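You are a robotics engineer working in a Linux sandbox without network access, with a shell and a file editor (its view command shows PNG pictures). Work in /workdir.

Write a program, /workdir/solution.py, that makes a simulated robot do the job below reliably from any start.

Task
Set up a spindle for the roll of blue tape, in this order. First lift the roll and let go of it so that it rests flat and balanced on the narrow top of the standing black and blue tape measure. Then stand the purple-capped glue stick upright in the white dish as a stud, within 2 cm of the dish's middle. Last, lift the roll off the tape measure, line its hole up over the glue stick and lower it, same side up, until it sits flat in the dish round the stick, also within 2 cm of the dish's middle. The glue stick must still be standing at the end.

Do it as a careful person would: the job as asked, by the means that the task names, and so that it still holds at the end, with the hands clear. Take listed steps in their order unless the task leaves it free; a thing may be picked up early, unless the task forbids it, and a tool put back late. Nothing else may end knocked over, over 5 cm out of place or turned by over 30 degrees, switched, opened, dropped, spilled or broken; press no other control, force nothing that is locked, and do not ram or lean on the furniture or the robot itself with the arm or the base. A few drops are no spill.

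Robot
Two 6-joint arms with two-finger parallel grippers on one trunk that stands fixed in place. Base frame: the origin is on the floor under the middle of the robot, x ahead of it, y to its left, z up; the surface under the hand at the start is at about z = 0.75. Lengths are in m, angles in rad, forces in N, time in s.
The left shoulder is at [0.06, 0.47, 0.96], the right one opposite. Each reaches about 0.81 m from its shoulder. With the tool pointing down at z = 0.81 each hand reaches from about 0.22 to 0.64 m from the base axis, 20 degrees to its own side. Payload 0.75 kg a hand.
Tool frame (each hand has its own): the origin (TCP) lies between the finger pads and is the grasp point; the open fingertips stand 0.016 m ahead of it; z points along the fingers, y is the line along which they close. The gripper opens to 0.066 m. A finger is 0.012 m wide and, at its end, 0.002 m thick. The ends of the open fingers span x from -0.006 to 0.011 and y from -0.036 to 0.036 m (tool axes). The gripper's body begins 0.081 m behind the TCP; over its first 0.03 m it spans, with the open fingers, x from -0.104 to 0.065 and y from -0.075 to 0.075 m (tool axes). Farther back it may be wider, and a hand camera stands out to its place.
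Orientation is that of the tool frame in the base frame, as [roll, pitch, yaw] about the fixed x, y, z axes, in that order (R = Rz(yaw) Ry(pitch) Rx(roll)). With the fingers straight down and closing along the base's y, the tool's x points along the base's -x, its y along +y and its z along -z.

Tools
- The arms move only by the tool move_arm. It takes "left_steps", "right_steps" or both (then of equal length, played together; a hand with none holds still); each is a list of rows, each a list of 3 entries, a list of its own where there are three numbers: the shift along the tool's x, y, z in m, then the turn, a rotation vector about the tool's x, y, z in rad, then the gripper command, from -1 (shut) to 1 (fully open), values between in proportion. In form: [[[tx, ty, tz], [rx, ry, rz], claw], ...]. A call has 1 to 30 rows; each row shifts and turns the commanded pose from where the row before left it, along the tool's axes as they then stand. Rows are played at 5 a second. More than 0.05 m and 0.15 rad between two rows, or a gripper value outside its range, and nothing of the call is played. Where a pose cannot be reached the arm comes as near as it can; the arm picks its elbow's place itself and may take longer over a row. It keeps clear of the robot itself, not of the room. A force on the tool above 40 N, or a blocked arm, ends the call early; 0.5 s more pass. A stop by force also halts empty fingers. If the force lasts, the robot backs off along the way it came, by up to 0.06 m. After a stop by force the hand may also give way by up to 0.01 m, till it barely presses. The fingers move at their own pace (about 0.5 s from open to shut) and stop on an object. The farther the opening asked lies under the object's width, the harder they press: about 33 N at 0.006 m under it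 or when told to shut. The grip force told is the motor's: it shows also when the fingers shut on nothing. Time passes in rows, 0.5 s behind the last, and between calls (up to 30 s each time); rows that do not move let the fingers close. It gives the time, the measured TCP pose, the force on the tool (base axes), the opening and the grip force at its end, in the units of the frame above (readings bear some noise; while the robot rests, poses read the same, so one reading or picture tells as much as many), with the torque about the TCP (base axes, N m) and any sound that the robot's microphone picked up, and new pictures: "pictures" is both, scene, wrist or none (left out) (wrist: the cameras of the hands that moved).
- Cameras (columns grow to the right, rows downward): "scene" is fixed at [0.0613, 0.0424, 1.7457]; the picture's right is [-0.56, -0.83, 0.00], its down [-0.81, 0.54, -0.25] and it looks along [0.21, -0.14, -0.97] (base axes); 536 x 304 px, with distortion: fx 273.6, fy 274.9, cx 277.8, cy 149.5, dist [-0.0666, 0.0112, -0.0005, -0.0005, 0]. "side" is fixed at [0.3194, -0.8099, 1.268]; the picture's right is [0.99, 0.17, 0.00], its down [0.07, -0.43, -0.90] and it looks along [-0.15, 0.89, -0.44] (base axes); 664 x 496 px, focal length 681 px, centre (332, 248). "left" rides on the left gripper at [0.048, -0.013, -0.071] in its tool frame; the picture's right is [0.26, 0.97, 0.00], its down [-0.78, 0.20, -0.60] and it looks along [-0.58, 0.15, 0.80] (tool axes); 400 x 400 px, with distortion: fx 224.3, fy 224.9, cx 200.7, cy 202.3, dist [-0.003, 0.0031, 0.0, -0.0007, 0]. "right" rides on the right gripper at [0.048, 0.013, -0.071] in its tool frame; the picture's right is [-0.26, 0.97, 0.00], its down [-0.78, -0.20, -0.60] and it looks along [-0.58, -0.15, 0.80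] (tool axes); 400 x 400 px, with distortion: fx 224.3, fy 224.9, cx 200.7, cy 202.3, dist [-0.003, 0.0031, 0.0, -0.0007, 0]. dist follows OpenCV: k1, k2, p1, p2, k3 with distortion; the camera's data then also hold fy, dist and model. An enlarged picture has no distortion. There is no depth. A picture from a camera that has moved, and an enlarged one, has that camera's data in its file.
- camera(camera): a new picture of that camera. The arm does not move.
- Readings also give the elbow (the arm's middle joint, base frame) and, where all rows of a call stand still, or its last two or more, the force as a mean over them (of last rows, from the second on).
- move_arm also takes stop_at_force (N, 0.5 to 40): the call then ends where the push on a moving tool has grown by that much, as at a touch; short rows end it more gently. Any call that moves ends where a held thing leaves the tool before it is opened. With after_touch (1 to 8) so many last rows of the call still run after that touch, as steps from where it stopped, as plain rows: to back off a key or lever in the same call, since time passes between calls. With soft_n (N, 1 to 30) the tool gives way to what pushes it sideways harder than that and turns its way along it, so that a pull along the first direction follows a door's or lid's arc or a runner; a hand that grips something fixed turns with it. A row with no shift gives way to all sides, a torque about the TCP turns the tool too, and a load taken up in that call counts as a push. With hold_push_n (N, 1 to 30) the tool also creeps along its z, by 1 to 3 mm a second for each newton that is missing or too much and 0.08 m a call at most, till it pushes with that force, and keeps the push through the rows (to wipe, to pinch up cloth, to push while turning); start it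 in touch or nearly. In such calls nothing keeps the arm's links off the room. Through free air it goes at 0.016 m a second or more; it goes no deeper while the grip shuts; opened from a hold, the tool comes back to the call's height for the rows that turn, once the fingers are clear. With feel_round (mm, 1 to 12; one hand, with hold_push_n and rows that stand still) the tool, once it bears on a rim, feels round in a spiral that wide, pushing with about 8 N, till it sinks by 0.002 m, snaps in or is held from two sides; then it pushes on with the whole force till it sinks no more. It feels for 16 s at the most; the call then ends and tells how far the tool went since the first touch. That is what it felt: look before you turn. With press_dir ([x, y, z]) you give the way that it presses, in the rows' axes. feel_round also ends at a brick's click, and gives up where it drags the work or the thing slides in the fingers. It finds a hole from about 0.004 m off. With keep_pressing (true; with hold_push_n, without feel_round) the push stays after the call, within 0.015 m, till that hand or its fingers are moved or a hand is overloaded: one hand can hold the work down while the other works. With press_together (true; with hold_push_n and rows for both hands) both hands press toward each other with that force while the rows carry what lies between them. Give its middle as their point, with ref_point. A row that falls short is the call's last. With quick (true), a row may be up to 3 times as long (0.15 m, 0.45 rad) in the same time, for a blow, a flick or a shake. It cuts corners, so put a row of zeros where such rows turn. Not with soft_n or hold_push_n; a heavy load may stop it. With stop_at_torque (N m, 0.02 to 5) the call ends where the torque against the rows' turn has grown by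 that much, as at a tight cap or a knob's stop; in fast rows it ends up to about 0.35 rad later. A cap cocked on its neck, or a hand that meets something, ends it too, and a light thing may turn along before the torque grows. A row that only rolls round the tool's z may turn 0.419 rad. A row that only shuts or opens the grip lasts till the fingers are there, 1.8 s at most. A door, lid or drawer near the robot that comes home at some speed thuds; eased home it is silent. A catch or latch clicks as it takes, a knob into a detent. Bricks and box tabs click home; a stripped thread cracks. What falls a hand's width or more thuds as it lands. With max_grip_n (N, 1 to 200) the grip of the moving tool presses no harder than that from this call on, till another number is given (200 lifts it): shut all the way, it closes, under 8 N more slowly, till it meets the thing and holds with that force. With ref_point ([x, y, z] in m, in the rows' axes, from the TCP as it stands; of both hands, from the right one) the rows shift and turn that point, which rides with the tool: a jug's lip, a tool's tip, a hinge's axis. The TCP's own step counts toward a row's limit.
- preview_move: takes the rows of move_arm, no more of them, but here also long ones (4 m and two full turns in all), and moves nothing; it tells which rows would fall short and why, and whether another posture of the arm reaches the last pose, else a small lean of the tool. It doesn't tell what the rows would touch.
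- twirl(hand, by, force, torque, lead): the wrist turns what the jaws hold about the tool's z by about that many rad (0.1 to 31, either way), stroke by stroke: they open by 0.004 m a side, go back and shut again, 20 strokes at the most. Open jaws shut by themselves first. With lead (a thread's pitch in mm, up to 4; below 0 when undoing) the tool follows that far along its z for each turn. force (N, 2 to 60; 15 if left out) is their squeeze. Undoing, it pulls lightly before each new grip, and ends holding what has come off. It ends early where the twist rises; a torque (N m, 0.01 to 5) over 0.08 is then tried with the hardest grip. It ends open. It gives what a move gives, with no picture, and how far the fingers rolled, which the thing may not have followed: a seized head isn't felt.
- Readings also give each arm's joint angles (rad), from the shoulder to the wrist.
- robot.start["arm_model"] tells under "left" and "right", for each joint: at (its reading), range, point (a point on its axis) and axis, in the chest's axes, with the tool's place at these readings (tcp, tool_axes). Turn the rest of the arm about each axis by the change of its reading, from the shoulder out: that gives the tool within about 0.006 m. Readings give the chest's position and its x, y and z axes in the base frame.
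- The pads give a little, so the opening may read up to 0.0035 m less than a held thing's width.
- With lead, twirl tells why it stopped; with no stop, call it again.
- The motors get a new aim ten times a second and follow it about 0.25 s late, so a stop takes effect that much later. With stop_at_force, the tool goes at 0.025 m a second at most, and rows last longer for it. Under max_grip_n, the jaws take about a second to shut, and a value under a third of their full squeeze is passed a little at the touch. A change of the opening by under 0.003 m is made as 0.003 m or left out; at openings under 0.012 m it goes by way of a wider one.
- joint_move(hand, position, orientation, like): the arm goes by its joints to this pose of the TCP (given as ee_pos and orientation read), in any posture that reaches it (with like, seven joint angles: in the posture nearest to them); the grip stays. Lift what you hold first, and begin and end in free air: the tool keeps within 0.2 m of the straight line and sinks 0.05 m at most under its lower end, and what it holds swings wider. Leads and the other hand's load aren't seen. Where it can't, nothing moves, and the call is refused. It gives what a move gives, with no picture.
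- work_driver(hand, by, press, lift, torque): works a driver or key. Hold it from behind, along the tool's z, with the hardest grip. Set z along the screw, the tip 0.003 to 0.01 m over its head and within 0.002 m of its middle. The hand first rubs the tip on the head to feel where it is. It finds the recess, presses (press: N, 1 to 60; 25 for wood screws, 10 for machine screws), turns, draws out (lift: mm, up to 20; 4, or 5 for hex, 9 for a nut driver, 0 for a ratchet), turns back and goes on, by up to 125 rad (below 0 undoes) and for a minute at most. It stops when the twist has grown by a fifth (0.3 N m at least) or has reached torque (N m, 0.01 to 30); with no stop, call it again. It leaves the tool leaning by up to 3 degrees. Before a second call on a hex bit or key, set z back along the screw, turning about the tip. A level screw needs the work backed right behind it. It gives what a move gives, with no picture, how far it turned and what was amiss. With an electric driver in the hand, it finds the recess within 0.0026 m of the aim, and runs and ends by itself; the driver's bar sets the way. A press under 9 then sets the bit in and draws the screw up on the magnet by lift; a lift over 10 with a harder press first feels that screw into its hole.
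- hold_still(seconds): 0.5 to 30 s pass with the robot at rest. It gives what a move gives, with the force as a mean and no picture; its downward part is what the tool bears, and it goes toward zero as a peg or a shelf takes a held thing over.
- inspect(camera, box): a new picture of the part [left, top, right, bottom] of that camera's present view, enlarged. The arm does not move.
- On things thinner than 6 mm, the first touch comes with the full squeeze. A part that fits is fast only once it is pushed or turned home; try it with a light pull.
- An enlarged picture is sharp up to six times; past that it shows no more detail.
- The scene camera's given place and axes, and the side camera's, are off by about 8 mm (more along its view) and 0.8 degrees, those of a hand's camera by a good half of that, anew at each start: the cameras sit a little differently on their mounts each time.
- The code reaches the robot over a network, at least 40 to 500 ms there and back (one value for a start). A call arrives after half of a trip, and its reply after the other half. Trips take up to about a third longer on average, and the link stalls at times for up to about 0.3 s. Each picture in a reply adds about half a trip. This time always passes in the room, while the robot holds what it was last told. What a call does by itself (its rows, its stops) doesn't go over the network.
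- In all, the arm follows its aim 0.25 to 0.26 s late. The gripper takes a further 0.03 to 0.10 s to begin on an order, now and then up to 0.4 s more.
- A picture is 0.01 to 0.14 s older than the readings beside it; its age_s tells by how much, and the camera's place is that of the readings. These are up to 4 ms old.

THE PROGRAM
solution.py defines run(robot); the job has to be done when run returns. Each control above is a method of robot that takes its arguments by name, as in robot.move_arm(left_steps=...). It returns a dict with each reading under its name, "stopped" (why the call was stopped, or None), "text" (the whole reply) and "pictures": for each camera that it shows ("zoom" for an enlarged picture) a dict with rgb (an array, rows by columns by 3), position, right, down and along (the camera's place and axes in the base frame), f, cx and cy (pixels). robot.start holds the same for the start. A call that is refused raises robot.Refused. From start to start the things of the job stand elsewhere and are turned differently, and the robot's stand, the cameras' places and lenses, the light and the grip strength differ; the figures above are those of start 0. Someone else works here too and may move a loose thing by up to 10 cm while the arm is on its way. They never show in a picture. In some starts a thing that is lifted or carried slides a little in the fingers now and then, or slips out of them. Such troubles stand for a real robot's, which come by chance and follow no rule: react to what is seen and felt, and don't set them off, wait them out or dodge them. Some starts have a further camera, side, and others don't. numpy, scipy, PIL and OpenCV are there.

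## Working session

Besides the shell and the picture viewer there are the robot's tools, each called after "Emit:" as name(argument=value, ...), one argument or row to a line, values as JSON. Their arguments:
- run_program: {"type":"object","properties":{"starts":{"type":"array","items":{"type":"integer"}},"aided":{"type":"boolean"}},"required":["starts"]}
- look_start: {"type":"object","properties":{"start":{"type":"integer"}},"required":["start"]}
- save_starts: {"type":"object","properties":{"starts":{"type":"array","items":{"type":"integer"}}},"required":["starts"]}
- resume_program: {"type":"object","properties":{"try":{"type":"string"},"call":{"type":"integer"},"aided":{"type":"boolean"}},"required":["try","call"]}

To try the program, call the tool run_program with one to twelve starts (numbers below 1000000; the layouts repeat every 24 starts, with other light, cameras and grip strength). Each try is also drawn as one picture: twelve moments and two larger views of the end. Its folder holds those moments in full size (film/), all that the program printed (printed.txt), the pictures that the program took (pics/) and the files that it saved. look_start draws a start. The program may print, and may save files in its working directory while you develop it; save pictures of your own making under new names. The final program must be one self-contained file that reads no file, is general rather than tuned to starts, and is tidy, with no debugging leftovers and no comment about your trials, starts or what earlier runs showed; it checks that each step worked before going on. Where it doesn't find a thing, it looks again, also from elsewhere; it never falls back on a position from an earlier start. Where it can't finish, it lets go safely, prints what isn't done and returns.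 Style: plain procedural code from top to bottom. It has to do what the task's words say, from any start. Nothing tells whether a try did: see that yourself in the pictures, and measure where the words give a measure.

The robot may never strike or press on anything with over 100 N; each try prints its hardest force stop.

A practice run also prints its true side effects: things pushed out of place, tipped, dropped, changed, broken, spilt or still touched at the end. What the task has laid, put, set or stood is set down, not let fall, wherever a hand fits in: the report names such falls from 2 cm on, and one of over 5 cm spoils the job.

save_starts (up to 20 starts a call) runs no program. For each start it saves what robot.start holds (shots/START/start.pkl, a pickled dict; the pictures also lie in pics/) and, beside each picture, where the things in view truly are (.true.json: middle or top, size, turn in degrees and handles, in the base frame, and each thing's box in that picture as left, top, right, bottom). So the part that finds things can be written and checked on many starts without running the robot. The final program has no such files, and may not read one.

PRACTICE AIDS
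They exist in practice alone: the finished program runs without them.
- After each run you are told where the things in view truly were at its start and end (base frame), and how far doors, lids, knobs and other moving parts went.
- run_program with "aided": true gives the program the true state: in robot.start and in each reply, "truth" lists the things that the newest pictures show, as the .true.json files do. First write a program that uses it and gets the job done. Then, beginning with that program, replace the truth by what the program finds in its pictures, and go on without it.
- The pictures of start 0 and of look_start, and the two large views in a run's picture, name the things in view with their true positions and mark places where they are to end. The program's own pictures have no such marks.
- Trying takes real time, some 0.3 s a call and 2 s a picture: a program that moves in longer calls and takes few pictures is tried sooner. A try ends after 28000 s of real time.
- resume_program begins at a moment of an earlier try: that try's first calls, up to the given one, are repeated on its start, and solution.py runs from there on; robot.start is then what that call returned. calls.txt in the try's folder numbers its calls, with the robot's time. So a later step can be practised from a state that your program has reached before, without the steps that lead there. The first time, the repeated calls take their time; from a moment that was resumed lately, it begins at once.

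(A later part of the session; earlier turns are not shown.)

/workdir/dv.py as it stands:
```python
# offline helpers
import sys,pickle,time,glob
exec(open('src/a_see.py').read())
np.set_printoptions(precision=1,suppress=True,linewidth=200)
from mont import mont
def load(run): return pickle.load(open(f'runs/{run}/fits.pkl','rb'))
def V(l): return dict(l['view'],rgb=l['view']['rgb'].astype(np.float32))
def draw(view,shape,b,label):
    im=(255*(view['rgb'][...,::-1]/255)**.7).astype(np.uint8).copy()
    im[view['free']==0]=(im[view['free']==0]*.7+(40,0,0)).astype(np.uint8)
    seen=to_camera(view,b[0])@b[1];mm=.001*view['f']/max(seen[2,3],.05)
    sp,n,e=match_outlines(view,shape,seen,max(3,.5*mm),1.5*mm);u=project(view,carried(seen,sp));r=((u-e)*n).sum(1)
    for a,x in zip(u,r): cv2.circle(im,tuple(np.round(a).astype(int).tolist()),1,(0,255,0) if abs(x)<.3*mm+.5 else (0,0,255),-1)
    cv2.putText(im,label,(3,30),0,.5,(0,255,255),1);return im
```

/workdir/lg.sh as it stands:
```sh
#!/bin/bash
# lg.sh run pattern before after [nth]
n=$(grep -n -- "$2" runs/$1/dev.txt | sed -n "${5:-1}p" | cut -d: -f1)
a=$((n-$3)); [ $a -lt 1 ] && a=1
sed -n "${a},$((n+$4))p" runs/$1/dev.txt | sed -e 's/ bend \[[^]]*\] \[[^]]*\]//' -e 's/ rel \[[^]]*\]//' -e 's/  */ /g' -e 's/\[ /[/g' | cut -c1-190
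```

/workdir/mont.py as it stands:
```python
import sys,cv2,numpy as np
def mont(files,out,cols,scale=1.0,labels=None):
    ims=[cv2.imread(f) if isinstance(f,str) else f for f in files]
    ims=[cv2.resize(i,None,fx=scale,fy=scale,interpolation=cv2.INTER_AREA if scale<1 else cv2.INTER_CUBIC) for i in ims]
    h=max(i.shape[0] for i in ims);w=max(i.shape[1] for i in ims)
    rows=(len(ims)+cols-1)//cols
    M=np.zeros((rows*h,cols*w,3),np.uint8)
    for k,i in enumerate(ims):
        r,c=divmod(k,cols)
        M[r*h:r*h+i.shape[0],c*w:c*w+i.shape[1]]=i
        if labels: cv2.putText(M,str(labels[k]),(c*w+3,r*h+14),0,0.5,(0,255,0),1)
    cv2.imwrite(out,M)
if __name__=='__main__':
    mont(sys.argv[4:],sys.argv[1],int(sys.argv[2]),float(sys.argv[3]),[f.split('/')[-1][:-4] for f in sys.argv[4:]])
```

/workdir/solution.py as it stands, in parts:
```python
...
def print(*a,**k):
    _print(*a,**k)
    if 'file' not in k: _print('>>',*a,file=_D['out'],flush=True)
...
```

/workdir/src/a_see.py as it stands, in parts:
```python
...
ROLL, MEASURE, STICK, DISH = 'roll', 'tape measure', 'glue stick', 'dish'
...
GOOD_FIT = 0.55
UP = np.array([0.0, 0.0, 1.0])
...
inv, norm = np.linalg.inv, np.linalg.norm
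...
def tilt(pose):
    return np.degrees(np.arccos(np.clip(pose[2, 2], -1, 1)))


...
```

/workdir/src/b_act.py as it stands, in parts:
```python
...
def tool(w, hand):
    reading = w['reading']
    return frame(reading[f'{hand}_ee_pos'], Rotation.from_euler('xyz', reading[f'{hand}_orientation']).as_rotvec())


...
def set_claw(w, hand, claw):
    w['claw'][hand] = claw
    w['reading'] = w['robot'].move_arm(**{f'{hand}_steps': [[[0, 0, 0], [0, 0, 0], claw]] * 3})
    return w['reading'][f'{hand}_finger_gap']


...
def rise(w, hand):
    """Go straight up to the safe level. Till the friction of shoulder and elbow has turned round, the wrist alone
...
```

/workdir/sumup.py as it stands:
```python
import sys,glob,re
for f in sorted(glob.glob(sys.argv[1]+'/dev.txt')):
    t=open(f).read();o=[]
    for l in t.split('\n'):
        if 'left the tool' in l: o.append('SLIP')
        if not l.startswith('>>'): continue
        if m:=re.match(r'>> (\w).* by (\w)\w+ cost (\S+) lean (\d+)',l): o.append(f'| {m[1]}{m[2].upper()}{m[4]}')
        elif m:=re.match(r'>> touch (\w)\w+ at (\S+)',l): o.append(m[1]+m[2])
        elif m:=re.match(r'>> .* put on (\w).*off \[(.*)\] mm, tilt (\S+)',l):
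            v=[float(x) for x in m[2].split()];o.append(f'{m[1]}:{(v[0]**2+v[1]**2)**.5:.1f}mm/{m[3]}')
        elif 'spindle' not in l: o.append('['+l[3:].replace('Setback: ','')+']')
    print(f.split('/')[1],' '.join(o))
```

```bash
cd /workdir && python3 sumup.py 'runs/024*'; for r in 59 49 61; do echo == $r; ./lg.sh 024_start$r "should be" 34 1 | grep -v "check_grasp" | cut -c1-170; done
```

```text
024_start49 | rL25 F0.6 [the roll is not where it should be.] | rL0 F0.9 t:0.2mm/1.7 | gR0 T1.3 d:0.6mm/2.0 | rL5 T2.2 N:1.4mm/1.2 | rR0 T3.5 g:0.8mm/0.2
024_start57 | rL0 F0.4 t:2.1mm/1.2 | gR0 F0.4 d:1.4mm/1.2 | rL0 F4.5 g:2.7mm/0.5
024_start58 | rL20 F0.9 t:1.9mm/1.9 | gR0 F1.5 d:1.5mm/0.2 | rR25 F6.6 g:1.0mm/1.5
024_start59 | rL5 [the roll is not where it was.] | rL25 F0.4 [the roll is not where it should be.] | rL0 F1.4 t:1.8mm/1.0 | gR0 F1.3 d:0.2mm/0.9 | rL5 [the roll is not where it was.] | rL5 T1.1 N:2.8mm/1.0 | rR0 F5.5 g:0.8mm/0.3
024_start61 | rL25 F1.0 [the roll is not where it should be.] | rL0 F0.6 t:1.8mm/2.3 | gR5 F1.3 d:2.0mm/0.4 | rL5 T-0.5 N:1.2mm/0.3 | rR5 F1.7 g:2.1mm/0.7
024_start62 | rL10 F0.3 t:1.1mm/0.6 | gR0 F0.5 d:1.9mm/0.7 | rL5 T0.3 N:1.2mm/0.4 | rR0 F1.5 g:2.1mm/0.4
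024_start63 | rR0 F1.3 t:1.2mm/0.9 | gR0 F0.8 d:2.8mm/0.4 | rR0 F6.3 g:1.2mm/0.3
024_start64 | rL0 F0.3 t:0.7mm/0.8 | gR20 F0.4 d:0.1mm/0.2 | rL25 F-0.2 g:1.8mm/0.7
024_start65 | rL0 F1.4 t:1.8mm/2.0 | gL20 F1.4 d:1.1mm/1.1 | rL0 F6.3 g:1.8mm/0.5
024_start66 | rL15 F0.0 t:2.6mm/1.8 | gR0 F0.7 d:1.2mm/1.1 | rL5 T1.3 N:1.5mm/0.1 | rR5 F3.6 g:2.3mm/0.7
024_start67 | rL15 F0.9 t:1.0mm/1.1 | gR0 F1.3 d:1.4mm/0.7 | rL5 T-1.3 N:0.5mm/0.4 | rR0 F6.5 g:1.8mm/0.9
024_start68 | rL0 [the tape measure is not where it was.] SLIP [the roll is not in the fingers.] | rL5 F0.1 t:1.3mm/0.3 | gR25 F1.4 d:0.7mm/0.8 | rL0 F6.1 g:1.6mm/0.3
== 59
 fit61 c131 follow tape measure q=0.72 pose [370.7 109.4 784.7] tilt 0.0 d [2.1 -2.2 -1.1] T[131] [371. 112. 783.] tilt 1 yaw -166.0
c132 t142 sink l at [360.5 103.6 871.5] err [2.2 0.6 10.4] rot [-0.2 -1.3 -0.4] gap 59.5 F [9. -1. 0.8]
c133 t143 sink l at [360.6 105.2 868.4] err [1.1 1.7 7.3] rot [-0.1 -1. 0.3] gap 59.5 F [0.9 1.1 4.6]
c134 t144 sink l at [358.4 105.7 859.3] err [-0.7 0.3 -1.8] rot [-0.2 0.1 -0. ] gap 59.5 F [-5.3 -0.2 3.1]
 fit63 c136 follow tape measure q=0.71 pose [370.4 109.6 784.7] tilt 0.1 d [0. -0.6 0.1] T[136] [371. 112. 783.] tilt 1 yaw -166.0
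c137 t146 sink l at [357.4 104.6 852.3] err [-0.6 -0.7 1.3] rot [-0.2 0.3 -0.1] gap 59.5 F [0.1 1.1 5.8]
 fit65 c139 follow tape measure q=0.68 pose [370.4 109.5 784.7] tilt 0.1 d [-0. -0.4 0.2] T[139] [371. 112. 783.] tilt 1 yaw -166.0
c140 t148 lower short -0.9 l at [357.9 104. 847.9] err [0. -0.3 11.1] rot [-0. 0.2 0. ] gap 59.5 F [0.8 1.6 6. ]
c141 t149 lower short 0.4 l at [358.7 103.2 844.8] err [1.1 -0.2 8. ] rot [0.1 -0.1 -0.1] gap 59.5 F [1.2 0.5 5.9]
c142 t150 lower short 0.3 l at [358.7 103.2 843.1] err [1.1 -0.2 6.3] rot [0.1 0. -0.1] gap 59.5 F [-2.3 -1.4 3.4]
 fit66 c143 follow tape measure q=0.67 pose [370.3 109.5 784.7] tilt 0.1 d [-0.3 -0.8 0.2] T[143] [371. 112. 783.] tilt 1 yaw -166.0
c144 t151 lower short 0.3 l at [358.4 104.2 839.9] err [-0.2 0.9 3.1] rot [0.2 0.3 -0. ] gap 59.5 F [3.3 0.7 5.7]
c145 t152 lower short -0.7 l at [358.1 103.8 837.2] err [-0.1 0.5 0.4] rot [0.2 0.3 -0. ] gap 59.5 F [2.5 0.5 6.1]
>> touch False at 0.4
c147 t154 rise short -2.9 l at [357.4 104.2 836.2] err [-1.7 -0.1 -0.4] rot [-0. 0.1 0.1] gap 66.0 F [-8.6 -0.2 1.8]
c148 t155 rise short -2.4 l at [357.5 103.9 836.3] err [-1.4 -0.2 -0.3] rot [-0.1 0. 0.2] gap 66.0 F [-0.6 0.9 2.2]
c149 t156 rise short -2.3 l at [357.9 103.8 836.5] err [-1.1 0. -0.1] rot [0. -0.1 0.1] gap 66.0 F [-0.8 0.8 -1.6]
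c150 t157 rise short -2.6 l at [357.6 103.5 836.4] err [-1. -0.4 -0.2] rot [-0.2 -0.1 0.3] gap 66.0 F [5. -0.1 -2.4]
c151 t158 rise short -2.6 l at [357. 104.2 836.3] err [-2. -0.4 -0.3] rot [-0.2 0.1 0.3] gap 66.0 F [3. 0.1 -1.9]
c152 t159 rise short -2.3 l at [357. 103.3 836.5] err [-1.3 -1. -0.1] rot [-0.3 0. -0.2] gap 66.0 F [3.7 -1.5 -3.5]
c153 t160 rise short -2.4 l at [357. 103.4 836.6] err [-1.3 -0.9 0. ] rot [-0.3 0. -0.2] gap 66.0 F [0.1 -1.2 -9. ]
c154 t160 rise short -2.2 l at [357.5 103.9 836.9] err [-1.4 -0.2 0.3] rot [-0.3 0. -0. ] gap 66.0 F [0.7 -1.5 -8.1]
c155 t161 rise short -0.7 l at [359. 103.1 838.7] err [0.3 0.4 2.1] rot [-0.2 -0.3 -0.2] gap 66.0 F [3.5 -1.1 -8.5]
c156 t162 rise short 0.3 l at [358.8 103.5 841.5] err [0.6 0.5 4.9] rot [-0.2 -0.4 -0.2] gap 66.0 F [-2. -0.3 -10.1]
c157 t163 rise short 0.0 l at [358.8 103.4 844. ] err [1. 0.5 7.4] rot [-0.3 -0.3 -0.1] gap 66.0 F [2.9 0.9 -9.8]
c158 t164 rise short 0.6 l at [358.8 103.3 847.1] err [1.1 0.4 10.5] rot [-0.3 -0.5 -0.1] gap 66.0 F [5. -0.3 -8.8]
c159 t165 rise short -0.6 l at [357.8 106.3 849. ] err [-1.9 1.5 12.4] rot [0.1 0.4 -0.1] gap 66.0 F [0.1 1.5 -9.4]
c160 t166 rise short -0.5 l at [358. 104.8 851. ] err [-0.9 0.7 14.4] rot [0. 0.3 -0.2] gap 66.0 F [-1.2 0.4 -10.4]
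c161 t167 rise short 1.3 l at [357.9 103.1 854.8] err [0.4 -0.4 18.2] rot [-0.1 -0.3 0.1] gap 66.0 F [3. 1.7 -9. ]
c162 t168 rise short -2.4 l at [357. 103.7 872.4] err [-0.3 -0.7 35.8] rot [0. -0.1 0. ] gap 66.0 F [-1.7 0.2 -10.2]
c163 t170 rise short 0.3 l at [357.5 103.4 892.7] err [-1. -0.5 56.1] rot [0. -0.2 0.1] gap 66.0 F [-1.3 -0.3 -9.2]
 fit67 c164 confirm roll q=0.20 pose [369.1 108.9 826.5] tilt 1.0 d [-0.6 -0.3 0.1] T[164] [321. 186. 759.] tilt 180 yaw 119.0
>> Setback: the roll is not where it should be.
c165 t174 travel l at [297.4 498.9 1030.3] err [-2.7 -0.8 0.3] rot [-2.9 -0.8 -0.4] gap 66.0 F [-7.8 -1.2 -8.5]
== 49
 fit35 c79 follow tape measure q=0.93 pose [420.4 124.4 784.7] tilt 0.1 d [0.3 0.4 -0.1] T[79] [420. 124. 783.] tilt 1 yaw 1.0
c80 t100 sink l at [418.6 132. 863.8] err [-1.2 -1. -0.1] rot [-0. 0.3 0. ] gap 60.6 F [3.2 0.3 5.6]
 fit37 c82 follow tape measure q=0.96 pose [420.5 124.5 784.7] tilt 0.1 d [-0.2 0.5 0.1] T[82] [420. 124. 783.] tilt 1 yaw 1.0
c83 t102 sink l at [419.3 131.6 852.3] err [-0.8 -1.2 -1.6] rot [0. 0.5 -0.2] gap 60.6 F [-1.5 -1.2 5.7]
 fit39 c85 follow tape measure q=0.94 pose [420.6 124.5 784.7] tilt 0.1 d [-0.2 0.5 -0. ] T[85] [420. 124. 783.] tilt 1 yaw 1.0
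c86 t104 line_up short 0.7 l at [421.6 131.9 851.5] err [0.4 0. 11.5] rot [-0. -0.3 -0.3] gap 60.6 F [0.4 -2.3 6.6]
c87 t105 lower short 0.9 l at [422.4 131.6 848.9] err [1.2 0.4 8.9] rot [-0.1 -0.3 -0.3] gap 60.6 F [1.5 -0.6 6.1]
c88 t107 lower short -0.2 l at [422.2 132.3 845.8] err [0.5 0.7 5.8] rot [-0.1 -0.4 -0.3] gap 60.6 F [-0.7 -1.2 6. ]
 fit40 c89 follow tape measure q=0.89 pose [420.7 124.4 784.7] tilt 0.1 d [-0.1 0.5 -0. ] T[89] [420. 124. 783.] tilt 1 yaw 1.0
c90 t108 lower short 0.0 l at [421.7 132.7 842.3] err [-0.3 0.2 2.2] rot [-0.1 -0. -0.2] gap 60.6 F [3.8 1.1 5.8]
c91 t109 lower short -0.4 l at [421.6 132.9 840.7] err [-0.5 0.3 0.6] rot [-0.1 0.1 -0.3] gap 60.6 F [1.5 -1. 6.4]
>> touch False at 0.6
c93 t112 rise short -3.0 l at [421.4 133.6 840. ] err [-2.2 0.2 -0.5] rot [0.1 0.2 0.1] gap 66.1 F [-4.8 -0.3 0.1]
c94 t113 rise short -2.5 l at [421.2 133.4 840. ] err [-2.2 -0.1 -0.5] rot [-0.1 0.2 0. ] gap 66.1 F [-5.8 -0.6 2.6]
c95 t114 rise short -1.9 l at [422.4 132.3 840.6] err [-0.6 -0.1 0.1] rot [-0.1 -0.4 0.1] gap 66.1 F [-2.9 -0.6 0.6]
c96 t115 rise short -2.6 l at [422.1 132.5 840.5] err [-0.7 -0.2 0. ] rot [-0.1 -0.1 0.1] gap 66.1 F [-6.3 -0.3 -1. ]
c97 t116 rise short -2.2 l at [422.3 132.3 840.8] err [-0.7 -0.2 0.3] rot [-0.1 -0.3 0.1] gap 66.1 F [-0.5 0.9 -2.9]
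c98 t117 rise short -2.2 l at [421.9 132.6 841.1] err [-1. -0.2 0.6] rot [-0.1 0. 0.1] gap 66.1 F [-7.9 -0. -3.9]
c99 t118 rise short -2.1 l at [422.5 132.7 841.5] err [-0.7 0.3 1. ] rot [0.1 -0. 0.1] gap 66.1 F [3.6 0.9 -4.8]
c100 t119 rise short -2.5 l at [422.1 133.2 841.5] err [-1.2 0.4 1. ] rot [0.1 0.3 -0. ] gap 66.1 F [-2.5 0.2 -8. ]
c101 t120 rise short -2.0 l at [422.3 133. 842. ] err [-1.2 0.4 1.5] rot [0.2 0.2 -0. ] gap 66.1 F [0.9 0.3 -8.2]
c102 t121 rise short -0.7 l at [421.9 131.6 843.8] err [-0.3 -0.9 3.3] rot [-0.2 -0.1 0.1] gap 66.1 F [3.2 -0.8 -8.4]
c103 t122 rise short -1.0 l at [421.9 131.6 845.3] err [0.4 -0.9 4.8] rot [-0.3 0. -0. ] gap 66.1 F [0.7 -0.6 -10.8]
c104 t123 rise short 0.3 l at [422.7 132.9 848.1] err [-0.1 0.6 7.6] rot [-0.2 -0.1 -0. ] gap 66.1 F [0.6 -1.9 -10.3]
c105 t124 rise short 0.2 l at [422.7 133.1 850.8] err [0.3 0.7 10.3] rot [-0.2 -0.1 -0. ] gap 66.1 F [0.9 0.4 -10.1]
c106 t125 rise short 0.4 l at [422.4 133.5 853.7] err [-0.2 0.8 13.2] rot [-0.2 0. 0.2] gap 66.1 F [-0.2 1. -10. ]
c107 t126 rise short -0.9 l at [422.5 133.4 855.3] err [-0. 0.8 14.8] rot [-0.1 0.5 0. ] gap 66.1 F [-1. 0.5 -10. ]
c108 t127 rise short 0.5 l at [422.4 133.2 858.3] err [-0.4 0.6 17.8] rot [-0.1 0.4 0. ] gap 66.1 F [3.1 0.9 -8.2]
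c109 t129 rise short 0.5 l at [421.1 132.1 878.8] err [-0.2 -1.1 38.3] rot [0. -0. 0.1] gap 66.1 F [0.2 0.8 -10.7]
c110 t130 rise short -0.4 l at [420.4 131.9 895.2] err [-0.6 -1.7 54.7] rot [-0.1 0. -0.1] gap 66.1 F [0.7 0.6 -10.5]
 fit41 c111 confirm roll q=0.17 pose [421.2 123.6 825.6] tilt 1.3 d [0.2 -1.6 1.1] T[111] [358. 197. 759.] tilt 180 yaw -167.0
>> Setback: the roll is not where it should be.
c112 t135 travel l at [297.2 498.7 1025.3] err [-2.9 -0.9 -4.7] rot [-2.4 -0.3 0.2] gap 66.1 F [1.9 -1. -9.5]
== 61
 fit23 c76 follow tape measure q=0.90 pose [375.1 245.1 784.7] tilt 0.1 d [-0.2 1.2 -0.4] T[76] [376. 243. 783.] tilt 1 yaw -137.0
c77 t76 sink l at [370.8 245.8 874. ] err [-0.9 -0.2 0.3] rot [0.2 0.1 0.2] gap 58.9 F [2.9 -1.1 6.9]
 fit25 c79 follow tape measure q=0.89 pose [375.1 245.1 784.7] tilt 0.1 d [-0.3 0.2 0.1] T[79] [376. 243. 783.] tilt 1 yaw -137.0
c80 t77 sink l at [371.9 246. 860.7] err [-0.3 0.3 0. ] rot [-0.1 0.2 -0. ] gap 58.9 F [2.6 -2.1 6.2]
 fit27 c82 follow tape measure q=0.89 pose [375.2 245.1 784.7] tilt 0.1 d [0.1 0.5 -0.1] T[82] [376. 243. 783.] tilt 1 yaw -137.0
c83 t78 sink l at [372.5 246. 851.2] err [0.3 0.1 0.5] rot [-0.1 0.2 0.1] gap 58.9 F [3.2 -0.5 6.6]
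 fit29 c85 follow tape measure q=0.85 pose [375.2 245.1 784.7] tilt 0.1 d [-0.2 0.4 0.1] T[85] [376. 243. 783.] tilt 1 yaw -137.0
c86 t80 lower short -1.0 l at [372.6 246. 846.7] err [0.2 -0.2 10. ] rot [-0.1 0.2 0. ] gap 58.9 F [2.2 -0.6 7.4]
c87 t81 lower short -0.1 l at [372.9 245.8 843.1] err [0.5 -0.2 6.4] rot [-0.2 0.3 -0.1] gap 58.9 F [1.5 -0.4 6.9]
 fit30 c88 follow tape measure q=0.86 pose [375.2 245.1 784.7] tilt 0.1 d [0. 0.1 0.1] T[88] [376. 243. 783.] tilt 1 yaw -137.0
c89 t82 lower short 0.5 l at [373.5 246. 840.1] err [0.8 0.2 3.4] rot [-0.1 0.2 0. ] gap 58.9 F [2.3 0.3 7.2]
c90 t82 lower short -0.4 l at [373. 246.2 837.7] err [0.3 0.1 1. ] rot [-0.1 0.2 0. ] gap 58.9 F [3.8 0.9 6.3]
>> touch False at 1.0
c92 t85 rise short -2.4 l at [373. 246.7 837.4] err [-1.1 -0. 0.1] rot [0. -0.1 0. ] gap 65.9 F [4.3 -0.3 4.2]
c93 t86 rise short -3.2 l at [372.2 247.3 836.7] err [-2.1 0. -0.6] rot [-0. 0.2 -0.1] gap 65.9 F [-2. 0.8 -1.6]
c94 t87 rise short -2.3 l at [372.3 246.9 836.9] err [-1.8 -0.3 -0.4] rot [-0. 0.2 -0.1] gap 65.9 F [0.5 -1.6 -3.2]
c95 t88 rise short -1.8 l at [372.9 245.9 837.6] err [-0.6 -0.7 0.3] rot [-0.2 -0.2 -0.3] gap 65.9 F [5.7 -0.6 -3.3]
c96 t88 rise short -2.9 l at [372. 246.4 837.2] err [-1.4 -0.8 -0.1] rot [-0.2 0.1 -0.4] gap 65.9 F [4.5 -1.5 -9.8]
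c97 t89 rise short -1.6 l at [372. 247.6 838.1] err [-2.4 0.1 0.8] rot [-0.2 0.5 -0.2] gap 65.9 F [-1.9 -1.5 -10.3]
c98 t90 rise short 0.9 l at [374.1 246.6 841.5] err [0.3 0.5 4.2] rot [-0.1 -0.3 -0.5] gap 65.9 F [3.1 -0.6 -7.8]
c99 t91 rise short 0.3 l at [374. 247.2 844.3] err [0.7 1. 7. ] rot [-0.1 -0.3 -0. ] gap 65.9 F [2.6 0.9 -9.5]
c100 t91 rise short -0.1 l at [373.4 247.4 846.7] err [0.1 0.8 9.4] rot [-0.1 -0.3 0.1] gap 65.9 F [2.9 1.9 -9.7]
c101 t92 rise short 0.0 l at [372.5 246.5 849.2] err [-0.2 -0.5 11.9] rot [-0.1 -0.3 0.2] gap 65.9 F [2.5 0.6 -8.1]
c102 t93 rise short -0.9 l at [372.3 246.6 850.8] err [-0.4 -0.5 13.5] rot [-0.1 -0.3 0.2] gap 65.9 F [2.9 1.7 -9.8]
c103 t94 rise short -1.0 l at [371.6 247. 852.3] err [-1.6 -0.6 15. ] rot [-0.2 -0.1 0.2] gap 65.9 F [0.8 -0.1 -10.9]
c104 t94 rise short -0.6 l at [371.9 246.4 854.2] err [-1.1 -0.9 16.9] rot [-0.4 -0.2 0. ] gap 65.9 F [0.2 -1.3 -8.2]
c105 t95 rise short 0.4 l at [373.4 246.1 857.1] err [0.5 -0.3 19.8] rot [-0.4 -0.5 -0. ] gap 65.9 F [-1.7 -1.9 -10.5]
c106 t97 rise short 0.0 l at [373.3 246.6 877.1] err [0.4 0.1 39.8] rot [-0. -0.5 -0.1] gap 65.9 F [-0.4 -0.1 -10.5]
c107 t98 rise short -0.3 l at [372.9 247.1 892.5] err [-0.2 0.2 55.2] rot [-0.1 -0.6 -0.2] gap 65.9 F [-1.7 -1.2 -9.7]
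 fit31 c108 confirm roll q=0.22 pose [371.7 249. 825.5] tilt 1.9 d [5.5 2.7 -0.8] T[108] [322. 317. 759.] tilt 180 yaw 57.0
>> Setback: the roll is not where it should be.
c109 t101 travel l at [299.5 496.9 1029.2] err [-0.9 -3. -0.8] rot [-1.5 -0.1 -0. ] gap 65.9 F [-0.8 -1.4 -7.3]
```

```bash
cd /workdir && cat src/probe.py; sed -n 88,94p runs/024_start61/calls.txt | cut -c1-250; python3 sumup.py 'runs/02[23]*' | grep "rL2\|rR2" | cut -c1-100; python3 mont.py v/a.png 4 0.9 runs/024_start61/d0{28,30,31}.jpg runs/024_start49/d040.jpg
```

```text
import pickle
np.set_printoptions(precision=1, suppress=True, linewidth=200)
def run(robot):
    w = dict(robot=robot, reading=robot.start, claw=dict(left=1,right=1), bend={}, pose={}, held=None, friction=[6.0], done=0)
    hand='left';out=[]
    for r,lean in ((0.23,0),(0.36,0),(0.5,0.35)):
        b=-0.6;g=frame((0.06+r*np.cos(b),0.47+r*np.sin(b),0.87),(0,0,b))@frame(turn=(0,np.pi-lean,0));H=frame(turn=b*UP)[:3,:3]
        for h,k,pull in ((0.003,0.68,0.8),(0.003,0.5,0.8),(0.002,0.5,0.8),(0.003,0.6,0.5),(0.004,0.5,0.6)):
            for _ in range(2): move(w,hand,raised(g,0.05))
            sink(w,hand,g,0.014);lower(w,hand,g,0,0.6)
            start=tool(w,hand);stuck=1;path=[]
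            for i in range(25):
                before=height_over(w,hand,start)
                if before>0.014: break
                creep(w,hand,frame(H[:,0]*k*h*stuck/pull)@start,-h,pull)
                stuck=np.clip(1-(height_over(w,hand,start)-before)/h,0,1)
                path.append(H.T@(tool(w,hand)-start)[:3,3]*1e3)
            out.append((r,h,k,pull,np.array(path)))
    pickle.dump(out,open('g.pkl','wb'))
88 80.7 s inspect
89 81.6 s move_arm
90 82.4 s move_arm
91 84.4 s move_arm
92 85.2 s move_arm
93 86.0 s move_arm
94 86.7 s move_arm
022_start16 | rL0 F0.6 t:0.3mm/0.2 | gR20 F0.1 d:0.6mm/0.9 | rL25 F6.3 g:0.9mm/1.4
022_start19 | rL20 F1.3 t:0.8mm/1.4 | gR0 F1.2 d:1.5mm/0.8 | rL5 T-1.9 N:1.4mm/0.3 | rR0 F7.3 g:1.1m
022_start21 | rL25 F0.8 t:0.6mm/0.9 | gR0 F-0.2 d:1.6mm/1.0 [DEMOTED 2 1] | gR0 F1.0 d:0.4mm/1.3 [DE
023_start21 | rL25 F1.1 t:2.0mm/2.2 | gR0 F1.0 d:2.1mm/1.1 | rL10 T-0.0 N:0.6mm/1.0 | rR0 F6.0 g:0.7
023_start49 | rL25 [the tape measure is not where it was.] [the tape measure is not where it was.] [
023_start50 | rL25 F0.9 t:0.8mm/2.4 | gR0 F0.8 d:1.7mm/0.7 | rL5 T-1.8 N:0.9mm/0.5 | rR0 F6.6 g:0.5m
023_start51 | rL25 [the roll is not where it was.] | rL15 F1.1 t:1.3mm/1.0 | gR0 F1.1 d:1.4mm/0.1 | 
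023_start52 | rL20 F1.0 t:6.5mm/5.1 | gR0 F1.6 d:1.5mm/0.3 | rR25 F7.1 g:4.0mm/1.6
023_start54 | rL0 F-0.2 t:0.5mm/0.4 | gR25 F0.7 d:2.6mm/1.6 | rL20 F5.3 g:2.6mm/0.4
```

View /workdir/v/a.png

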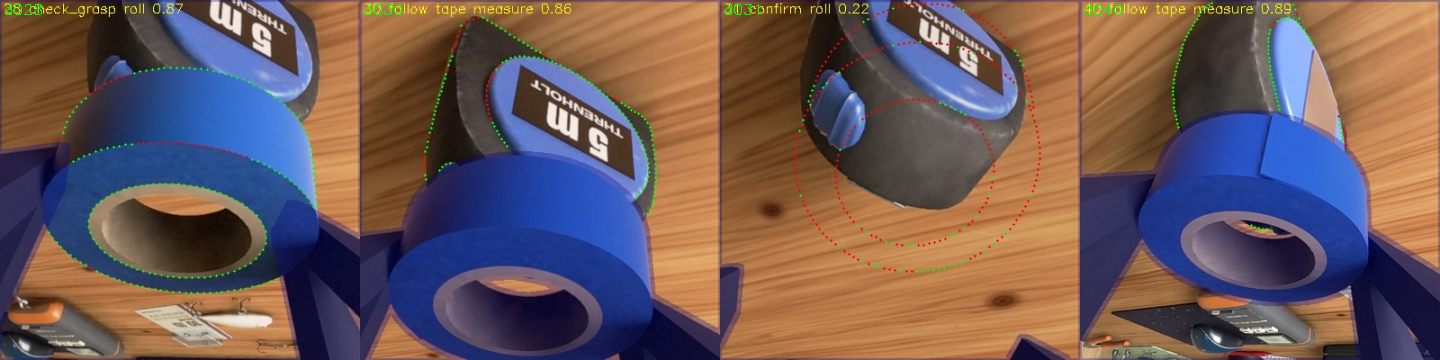

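```bash
cd /workdir && cat > src/probe2.py <<'E'

np.set_printoptions(precision=1, suppress=True, linewidth=200)
def run(robot):
    w = dict(robot=robot, reading=robot.start, claw=dict(left=1,right=1), bend={}, pose={}, held=None, friction=[6.0], done=0)
    hand='left'
    def show(tag):
        o=robot.camera(camera='left');t=o.get('truth');t=t.get('things') if isinstance(t,dict) else t
        print(tag,tool(w,hand)[:3,3]*1e3,round(w['reading']['left_finger_gap']*1e3,1),[(np.round(np.array(x['centre'])*1e3).tolist(),x.get('tilt')) for x in t if x['name'] in('insulating tape',)])
    show('held')
    set_claw(w,hand,1);show('open')
    global creep
    c=creep
    def creep(*a,**k):
        r=c(*a,**k);show('rise');return r
    rise(w,hand)
E
cat src/a_see.py src/b_act.py src/probe2.py > solution.py
```

```text
(no output)
```

Emit:
resume_program(
  try="024_start61",
  call=90,
  aided=true,
)

```text
start 61: the program ran to its end; ended at 99 s after 33 calls; force stops 0; side effects: insulating tape tipped; picture: runs/025_start61/film.png
truly, at the start (base frame, m): insulating tape middle [0.488, 0.028, 0.759], turned -3.0 degrees; tape measure middle [0.376, 0.243, 0.783], turned -137.0 degrees; glue stick middle [0.341, -0.33, 0.798], turned 9.0 degrees; trinket dish middle [0.502, -0.162, 0.762], turned -119.0 degrees; spool of fishing line middle [0.415, -0.492, 0.76], turned -90.0 degrees; scale hook middle [0.581, -0.033, 0.757], turned to -0.1 degrees (shut -100.0, open 100.0); scale ring middle [0.607, -0.034, 0.764], turned to 15.1 degrees (shut -100.0, open 100.0); load stem middle [0.618, -0.034, 0.764], slid to -0.0 (shut -0.001, open 0.006); battery lid middle [0.65, -0.035, 0.778], turned to -0.0 degrees (shut 0.0, open 120.0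); treble hook middle [0.658, 0.146, 0.757], turned 175.0 degrees; scale power button middle [0.698, -0.018, 0.78], slid to -0.0 (shut 0.0, open 0.002); scale zero button middle [0.698, -0.035, 0.78], slid to -0.0 (shut 0.0, open 0.002); scale unit button middle [0.698, -0.053, 0.78], slid to -0.0 (shut 0.0, open 0.002); fish scale middle [0.705, -0.035, 0.764], turned -91.0 degrees; shad lure middle [0.684, 0.181, 0.757], turned -99.0 degrees
truly, at the end (base frame, m): insulating tape middle [0.319, 0.308, 0.759], turned 99.0 degrees; tape measure middle [0.376, 0.243, 0.783], turned -137.0 degrees; glue stick middle [0.341, -0.33, 0.798], turned 9.0 degrees; trinket dish middle [0.502, -0.162, 0.762], turned -119.0 degrees; spool of fishing line middle [0.415, -0.492, 0.76], turned -90.0 degrees; treble hook middle [0.658, 0.146, 0.757], turned 175.0 degrees; shad lure middle [0.684, 0.181, 0.757], turned -99.0 degrees; scale hook middle [0.581, -0.033, 0.757], turned to -0.1 degrees (shut -100.0, open 100.0); scale ring middle [0.607, -0.034, 0.764], turned to 15.1 degrees (shut -100.0, open 100.0); load stem middle [0.618, -0.034, 0.764], slid to -0.0 (shut -0.001, open 0.006); small link pack middle [0.717, 0.115, 0.754], turned -77.0 degrees; battery lid middle [0.65, -0.035, 0.778], turned to -0.0 degrees (shut 0.0, open 120.0); earphone lead middle [0.742, 0.376, 0.751]; charging cord middle [0.66, 0.515, 0.755]; link pack lid middle [0.753, 0.121, 0.76], turned to -0.0 degrees (shut 0.0, open 170.0); perch lure middle [0.771, 0.266, 0.757], turned -81.0 degrees
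truly, parts that move: scale hook turns from -100 (shut) to 100 (open) degrees: -0.1 at the start, -0.1 to -0.1 on the way, -0.1 at the end; scale ring turns from -100 (shut) to 100 (open) degrees: 15.1 at the start, 15.1 to 15.1 on the way, 15.1 at the end; load stem slides from -1 (shut) to 6 (open) mm: -0 at the start, -0 to -0 on the way, -0 at the end; battery lid turns from 0 (shut) to 120 (open) degrees: -0 at the start, -0 to -0 on the way, -0 at the end; scale power button slides from 0 (shut) to 2 (open) mm: -0 at the start, -0 to -0 on the way, -0 at the end; scale zero button slides from 0 (shut) to 2 (open) mm: -0 at the start, -0 to -0 on the way, -0 at the end; scale unit button slides from 0 (shut) to 2 (open) mm: -0 at the start, -0 to -0 on the way, -0 at the end; link pack lid turns from 0 (shut) to 170 (open) degrees: -0 at the start, -0 to -0 on the way, -0 at the end
held [373.1 246.3 837.3] 58.9 [([373.0, 243.0, 826.0], 1)]
open [373.  247.  837.1] 65.9 [([319.0, 308.0, 759.0], 180)]
rise [373.1 246.9 837.1] 65.9 [([319.0, 308.0, 759.0], 180)]
rise [372.2 247.3 836.8] 65.9 [([319.0, 308.0, 759.0], 180)]
rise [372.2 246.9 837. ] 65.9 [([319.0, 308.0, 759.0], 180)]
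rise [373.  246.4 837.5] 65.9 [([319.0, 308.0, 759.0], 180)]
rise [372.3 246.8 836.9] 65.9 [([319.0, 308.0, 759.0], 180)]
rise [372.9 248.3 838.3] 65.9 [([319.0, 308.0, 759.0], 180)]
rise [373.6 247.5 841.4] 65.9 [([319.0, 308.0, 759.0], 180)]
rise [373.6 247.1 843.5] 65.9 [([319.0, 308.0, 759.0], 180)]
rise [373.  246.7 845.5] 65.9 [([319.0, 308.0, 759.0], 180)]
rise [372.4 247.  847.8] 65.9 [([319.0, 308.0, 759.0], 180)]
rise [372.5 246.9 849.9] 65.9 [([319.0, 308.0, 759.0], 180)]
rise [372.7 246.6 851.8] 65.9 [([319.0, 308.0, 759.0], 180)]
rise [372.8 246.4 855.1] 65.9 [([319.0, 308.0, 759.0], 180)]
rise [373.2 246.7 874.8] 65.9 [([319.0, 308.0, 759.0], 180)]
rise [373.2 246.9 893.1] 65.9 [([319.0, 308.0, 759.0], 180)]
```

```bash
cd /workdir && cat > src/probe2.py <<'E'

np.set_printoptions(precision=1, suppress=True, linewidth=200)
def run(robot):
    w = dict(robot=robot, reading=robot.start, claw=dict(left=1,right=1), bend={}, pose={}, held=None, friction=[6.0], done=0)
    hand='left'
    def show(tag):
        o=robot.camera(camera='left');t=o.get('truth');t=t.get('things') if isinstance(t,dict) else t
        print(tag,tool(w,hand)[:3,3]*1e3,round(w['reading']['left_finger_gap']*1e3,1),w['reading']['left_grasp_force'],[(np.round(np.array(x['centre'])*1e3).tolist(),x.get('tilt')) for x in t if x['name'] in('insulating tape',)])
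    show('held')
    for f in (16,8,4,2,1):
        w['reading']=robot.move_arm(left_steps=[[[0,0,0],[0,0,0],-1]]*3,max_grip_n=f);show(f'grip {f}')
    w['reading']=robot.move_arm(left_steps=[[[0,0,0],[0,0,0],1]]*3);show('open')
E
cat src/a_see.py src/b_act.py src/probe2.py > solution.py
```

```text
(no output)
```

Emit:
resume_program(
  try="024_start61",
  call=90,
  aided=true,
)

```text
start 61: the program ran to its end; ended at 91 s after 13 calls; force stops 0; side effects: none; picture: runs/026_start61/film.png
truly, at the start (base frame, m): insulating tape middle [0.488, 0.028, 0.759], turned -3.0 degrees; tape measure middle [0.376, 0.243, 0.783], turned -137.0 degrees; glue stick middle [0.341, -0.33, 0.798], turned 9.0 degrees; trinket dish middle [0.502, -0.162, 0.762], turned -119.0 degrees; spool of fishing line middle [0.415, -0.492, 0.76], turned -90.0 degrees; scale hook middle [0.581, -0.033, 0.757], turned to -0.1 degrees (shut -100.0, open 100.0); scale ring middle [0.607, -0.034, 0.764], turned to 15.1 degrees (shut -100.0, open 100.0); load stem middle [0.618, -0.034, 0.764], slid to -0.0 (shut -0.001, open 0.006); battery lid middle [0.65, -0.035, 0.778], turned to -0.0 degrees (shut 0.0, open 120.0); treble hook middle [0.658, 0.146, 0.757], turned 175.0 degrees; scale power button middle [0.698, -0.018, 0.78], slid to -0.0 (shut 0.0, open 0.002); scale zero button middle [0.698, -0.035, 0.78], slid to -0.0 (shut 0.0, open 0.002); scale unit button middle [0.698, -0.053, 0.78], slid to -0.0 (shut 0.0, open 0.002); fish scale middle [0.705, -0.035, 0.764], turned -91.0 degrees; shad lure middle [0.684, 0.181, 0.757], turned -99.0 degrees
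truly, at the end (base frame, m): insulating tape middle [0.374, 0.245, 0.826], turned 8.0 degrees; tape measure middle [0.376, 0.243, 0.783], turned -137.0 degrees; glue stick middle [0.341, -0.33, 0.798], turned 9.0 degrees; trinket dish middle [0.502, -0.162, 0.762], turned -119.0 degrees; spool of fishing line middle [0.415, -0.492, 0.76], turned -90.0 degrees; treble hook middle [0.658, 0.146, 0.757], turned 175.0 degrees; shad lure middle [0.684, 0.181, 0.757], turned -99.0 degrees; scale hook middle [0.581, -0.033, 0.757], turned to -0.1 degrees (shut -100.0, open 100.0); scale ring middle [0.607, -0.034, 0.764], turned to 15.1 degrees (shut -100.0, open 100.0); load stem middle [0.618, -0.034, 0.764], slid to -0.0 (shut -0.001, open 0.006); small link pack middle [0.717, 0.115, 0.754], turned -77.0 degrees; battery lid middle [0.65, -0.035, 0.778], turned to -0.0 degrees (shut 0.0, open 120.0); earphone lead middle [0.742, 0.376, 0.751]; charging cord middle [0.66, 0.515, 0.755]; link pack lid middle [0.753, 0.121, 0.76], turned to -0.0 degrees (shut 0.0, open 170.0); perch lure middle [0.771, 0.266, 0.757], turned -81.0 degrees
truly, parts that move: scale hook turns from -100 (shut) to 100 (open) degrees: -0.1 at the start, -0.1 to -0.1 on the way, -0.1 at the end; scale ring turns from -100 (shut) to 100 (open) degrees: 15.1 at the start, 15.1 to 15.1 on the way, 15.1 at the end; load stem slides from -1 (shut) to 6 (open) mm: -0 at the start, -0 to -0 on the way, -0 at the end; battery lid turns from 0 (shut) to 120 (open) degrees: -0 at the start, -0 to -0 on the way, -0 at the end; scale power button slides from 0 (shut) to 2 (open) mm: -0 at the start, -0 to -0 on the way, -0 at the end; scale zero button slides from 0 (shut) to 2 (open) mm: -0 at the start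, -0 to -0 on the way, -0 at the end; scale unit button slides from 0 (shut) to 2 (open) mm: -0 at the start, -0 to -0 on the way, -0 at the end; link pack lid turns from 0 (shut) to 170 (open) degrees: -0 at the start, -0 to -0 on the way, -0 at the end
held [373.1 246.3 837.3] 58.9 33.1 [([373.0, 243.0, 826.0], 1)]
grip 16 [373.5 247.2 837.1] 59.1 17.3 [([374.0, 244.0, 826.0], 1)]
grip 8 [372.8 245.9 837. ] 59.5 8.2 [([373.0, 242.0, 826.0], 1)]
grip 4 [373.6 246.8 837. ] 59.7 4.1 [([374.0, 243.0, 826.0], 1)]
grip 2 [373.4 246.9 836.8] 59.7 3.7 [([374.0, 243.0, 826.0], 2)]
grip 1 [373.3 246.9 836.7] 59.9 3.6 [([374.0, 244.0, 826.0], 2)]
open [372.4 247.3 836.4] 65.9 0.0 [([374.0, 245.0, 826.0], 4)]
```

```bash
cd /workdir && cat > relbias.py <<'E'
exec(open('dv.py').read())
rows=[]
for run in sorted(glob.glob(sys.argv[1])):
    try: L=load(run[5:])
    except Exception: continue
    grasp=None;acc=[]
    for i,l in enumerate(L):
        if l['who']=='check_grasp' and l['name']==ROLL and l['share']>GOOD_FIT: grasp=l['post'][1]
        if l['who']=='follow' and l['name']==MEASURE and l['share']>GOOD_FIT:
            T=l['view']['base']@l['post'][0];roll=T@grasp;tm=l['post'][1]
            tr,tt=l['truth']['insulating tape'],l['truth']['tape measure']
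            if roll[2,3]<.856 and tr['call']==l['call']:
                e=(np.array(tr['centre'])-tt['centre'])-(roll-tm)[:3,3]
                out=-T[:3,0]*(1,1,0);out/=norm(out);lat=np.cross(UP,out)
                acc.append((e@out*1e3,e@lat*1e3,e@tm[:3,0]*1e3,e@tm[:3,1]*1e3,(tr['centre'][2]-roll[2,3])*1e3))
                ang=np.degrees(np.arctan2(tm[:3,0]@lat,tm[:3,0]@out))
        if l['who']=='confirm' and acc:
            rows.append((180-tilt(grasp),ang,*np.mean(acc,0),run[5:]));acc=[]
for r in sorted(rows): print('lean %3.0f slider dir %4.0f  out %5.1f lat %5.1f | along %5.1f across %5.1f | z %4.1f %s'%r)
E
python3 relbias.py 'runs/02[234]*'
```

```text
lean   0 slider dir  179  out  -0.1 lat   1.0 | along   0.2 across  -1.0 | z  0.3 024_start65
lean   0 slider dir -116  out  -2.1 lat  -0.1 | along   1.0 across  -1.8 | z  1.2 023_start53
lean   0 slider dir   84  out   0.2 lat   0.3 | along   0.3 across  -0.2 | z  0.2 023_start54
lean   0 slider dir   92  out  -0.1 lat   0.1 | along   0.1 across   0.1 | z -0.1 024_start57
lean   0 slider dir -146  out  -1.1 lat   0.8 | along   0.5 across  -1.3 | z -0.0 024_start64
lean   0 slider dir   47  out   1.1 lat   0.3 | along   1.0 across  -0.6 | z -0.1 022_start23
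lean   0 slider dir  178  out  -0.1 lat   0.6 | along   0.1 across  -0.6 | z  0.1 022_start17
lean   1 slider dir -160  out  -0.8 lat   0.9 | along   0.4 across  -1.1 | z  0.1 022_start20
lean   1 slider dir  -16  out   0.1 lat  -1.3 | along   0.5 across  -1.2 | z -0.6 024_start63
lean   1 slider dir -146  out  -1.1 lat   0.7 | along   0.5 across  -1.2 | z  0.3 022_start16
lean   1 slider dir -101  out  -1.6 lat  -0.8 | along   1.0 across  -1.4 | z  0.6 024_start61
lean   1 slider dir -111  out  -1.6 lat  -0.4 | along   1.0 across  -1.4 | z  1.1 023_start48
lean   1 slider dir   45  out   1.3 lat  -0.3 | along   0.7 across  -1.2 | z -0.2 024_start49
lean   1 slider dir -114  out  -1.1 lat   0.3 | along   0.2 across  -1.1 | z -0.0 024_start59
lean   2 slider dir   46  out   1.0 lat  -0.1 | along   0.6 across  -0.8 | z -0.4 023_start49
lean   5 slider dir  -67  out  -0.4 lat  -0.8 | along   0.6 across  -0.7 | z -0.6 023_start60
lean   5 slider dir   25  out   0.7 lat  -0.4 | along   0.4 across  -0.6 | z  0.0 023_start56
lean   6 slider dir -160  out  -1.0 lat   1.1 | along   0.6 across  -1.4 | z  0.4 024_start68
lean  10 slider dir  -16  out  -0.5 lat  -1.4 | along  -0.1 across  -1.5 | z -0.2 022_start14
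lean  11 slider dir  -19  out  -0.2 lat  -1.2 | along   0.2 across  -1.2 | z -0.1 024_start62
lean  15 slider dir   56  out   0.6 lat   0.5 | along   0.7 across  -0.3 | z -0.3 023_start51
lean  15 slider dir  -84  out  -1.7 lat  -0.5 | along   0.3 across  -1.7 | z  0.1 024_start66
lean  15 slider dir  -37  out  -0.6 lat  -1.6 | along   0.5 across  -1.6 | z -0.0 024_start67
lean  15 slider dir  134  out   0.1 lat   0.5 | along   0.3 across  -0.4 | z  0.2 023_start55
lean  15 slider dir  -83  out  -1.5 lat  -0.5 | along   0.4 across  -1.5 | z  0.4 022_start18
lean  20 slider dir -133  out  -1.5 lat   0.4 | along   0.7 across  -1.3 | z  0.1 023_start52
lean  20 slider dir -110  out  -1.1 lat  -0.1 | along   0.5 across  -1.0 | z -0.3 024_start58
lean  20 slider dir  -39  out  -0.5 lat  -1.0 | along   0.3 across  -1.1 | z -0.2 022_start19
lean  24 slider dir  172  out  -0.7 lat   0.2 | along   0.7 across  -0.1 | z  0.0 023_start50
lean  25 slider dir -133  out  -1.2 lat   0.8 | along   0.3 across  -1.4 | z -0.4 023_start21
lean  25 slider dir -115  out  -2.8 lat  -0.2 | along   1.3 across  -2.5 | z  0.9 024_start59
lean  25 slider dir   43  out  -0.2 lat  -0.2 | along  -0.3 across  -0.0 | z -0.0 024_start49
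lean  25 slider dir -102  out  -1.5 lat   0.1 | along   0.2 across  -1.5 | z  0.1 024_start61
lean  26 slider dir -134  out  -1.5 lat   0.6 | along   0.6 across  -1.5 | z -0.5 022_start21
```

```bash
cd /workdir && cat > relbias2.py <<'E'
exec(open('dv.py').read())
rows=[]
for run in sorted(glob.glob(sys.argv[1])):
    try: L=load(run[5:])
    except Exception: continue
    tm=None
    for i,l in enumerate(L):
        if l['who']=='follow' and l['name']==MEASURE and l['share']>GOOD_FIT: tm=l['post'][1]
        if l['who']=='confirm' and tm is not None:
            if l['share']>GOOD_FIT and l['name']==ROLL and l['post'][1][2,3]>.81:
                p=l['post'][1];tr,tt=l['truth']['insulating tape'],l['truth']['tape measure']
                e=(np.array(tr['centre'])-tt['centre'])*1e3;f=(p-tm)[:3,3]*1e3
                rows.append((e@tm[:3,1],f@tm[:3,1],np.degrees(p[:3,2]@tm[:3,1]),e@tm[:3,0],f@tm[:3,0],np.degrees(p[:3,2]@tm[:3,0]),tr['tilt'],run[5:]))
            tm=None
for r in sorted(rows): print('across true %4.1f est %4.1f tilt %4.1f | along true %4.1f est %4.1f tilt %4.1f | true tilt %d %s'%r)
a=np.array([r[:7] for r in rows]);print(a.mean(0))
E
python3 relbias2.py 'runs/02[234]*'
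```

```text
across true -6.5 est -6.4 tilt -4.7 | along true  3.3 est  2.4 tilt  1.9 | true tilt 6 023_start52
across true -3.1 est -2.7 tilt -2.1 | along true  2.6 est  3.8 tilt  0.7 | true tilt 3 022_start18
across true -2.9 est -2.0 tilt -2.3 | along true  2.2 est  2.2 tilt  0.5 | true tilt 3 023_start21
across true -2.6 est -1.7 tilt -1.7 | along true  2.4 est  2.6 tilt  0.8 | true tilt 3 024_start58
across true -2.6 est -1.5 tilt -1.9 | along true  3.1 est  1.8 tilt  1.1 | true tilt 3 023_start48
across true -1.9 est -0.4 tilt -1.0 | along true  2.1 est  2.1 tilt -0.1 | true tilt 2 022_start21
across true -1.7 est -1.7 tilt -1.5 | along true  3.1 est  3.5 tilt  0.6 | true tilt 3 024_start66
across true -1.5 est -0.7 tilt -0.4 | along true  1.5 est  1.0 tilt -1.1 | true tilt 2 024_start67
across true -1.5 est -0.9 tilt -0.9 | along true  1.7 est  0.1 tilt -0.4 | true tilt 178 024_start59
across true -1.4 est -0.0 tilt -0.6 | along true  2.8 est  2.4 tilt  0.7 | true tilt 2 023_start53
across true -1.3 est -0.4 tilt -0.6 | along true  1.5 est  0.7 tilt -0.5 | true tilt 1 024_start63
across true -1.2 est -0.3 tilt -0.3 | along true  0.6 est  0.9 tilt -1.4 | true tilt 2 022_start19
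across true -1.1 est -1.4 tilt -0.1 | along true  3.4 est  2.9 tilt  1.4 | true tilt 2 022_start20
across true -1.1 est -0.5 tilt  0.6 | along true  2.0 est  1.0 tilt  0.2 | true tilt 1 022_start23
across true -0.8 est -0.6 tilt -0.1 | along true  2.1 est  2.1 tilt -0.8 | true tilt 1 024_start64
across true -0.8 est  0.1 tilt -0.1 | along true  2.1 est  1.5 tilt -0.0 | true tilt 1 022_start16
across true -0.7 est -0.2 tilt -0.3 | along true  4.2 est  3.6 tilt  2.0 | true tilt 3 024_start65
across true -0.6 est -0.8 tilt -0.2 | along true  1.2 est  1.3 tilt -0.2 | true tilt 1 023_start60
across true -0.6 est -1.0 tilt -0.9 | along true  3.0 est  2.4 tilt  0.1 | true tilt 1 023_start51
across true -0.6 est -0.2 tilt  0.1 | along true  2.1 est  2.1 tilt  0.4 | true tilt 1 023_start54
across true -0.4 est -1.3 tilt -0.8 | along true  1.4 est  0.0 tilt -0.8 | true tilt 2 024_start57
across true -0.4 est  0.7 tilt -0.2 | along true  2.8 est  2.4 tilt  0.5 | true tilt 1 022_start17
across true -0.4 est -1.0 tilt  0.7 | along true  0.9 est  1.6 tilt -0.2 | true tilt 0 024_start62
across true -0.4 est -1.1 tilt  0.5 | along true  0.9 est  1.7 tilt -0.2 | true tilt 0 022_start14
across true -0.3 est -1.2 tilt -0.1 | along true  3.2 est  2.3 tilt  0.3 | true tilt 1 024_start68
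across true -0.0 est  0.2 tilt  1.3 | along true  2.0 est  1.4 tilt  0.7 | true tilt 1 023_start49
across true -0.0 est -0.1 tilt  1.4 | along true  2.0 est  1.9 tilt  0.9 | true tilt 179 024_start49
across true  0.3 est  0.4 tilt  1.1 | along true  1.0 est  1.5 tilt -0.1 | true tilt 1 023_start56
across true  0.8 est  1.7 tilt  2.1 | along true  2.1 est  2.5 tilt  0.9 | true tilt 178 024_start61
across true  1.1 est  0.9 tilt  1.9 | along true  1.9 est  2.5 tilt  0.8 | true tilt 2 023_start55
across true  2.0 est  0.8 tilt  2.6 | along true  2.3 est  2.2 tilt  0.4 | true tilt 2 023_start50
[-1.  -0.7 -0.3  2.2  2.   0.3 18.9]
```

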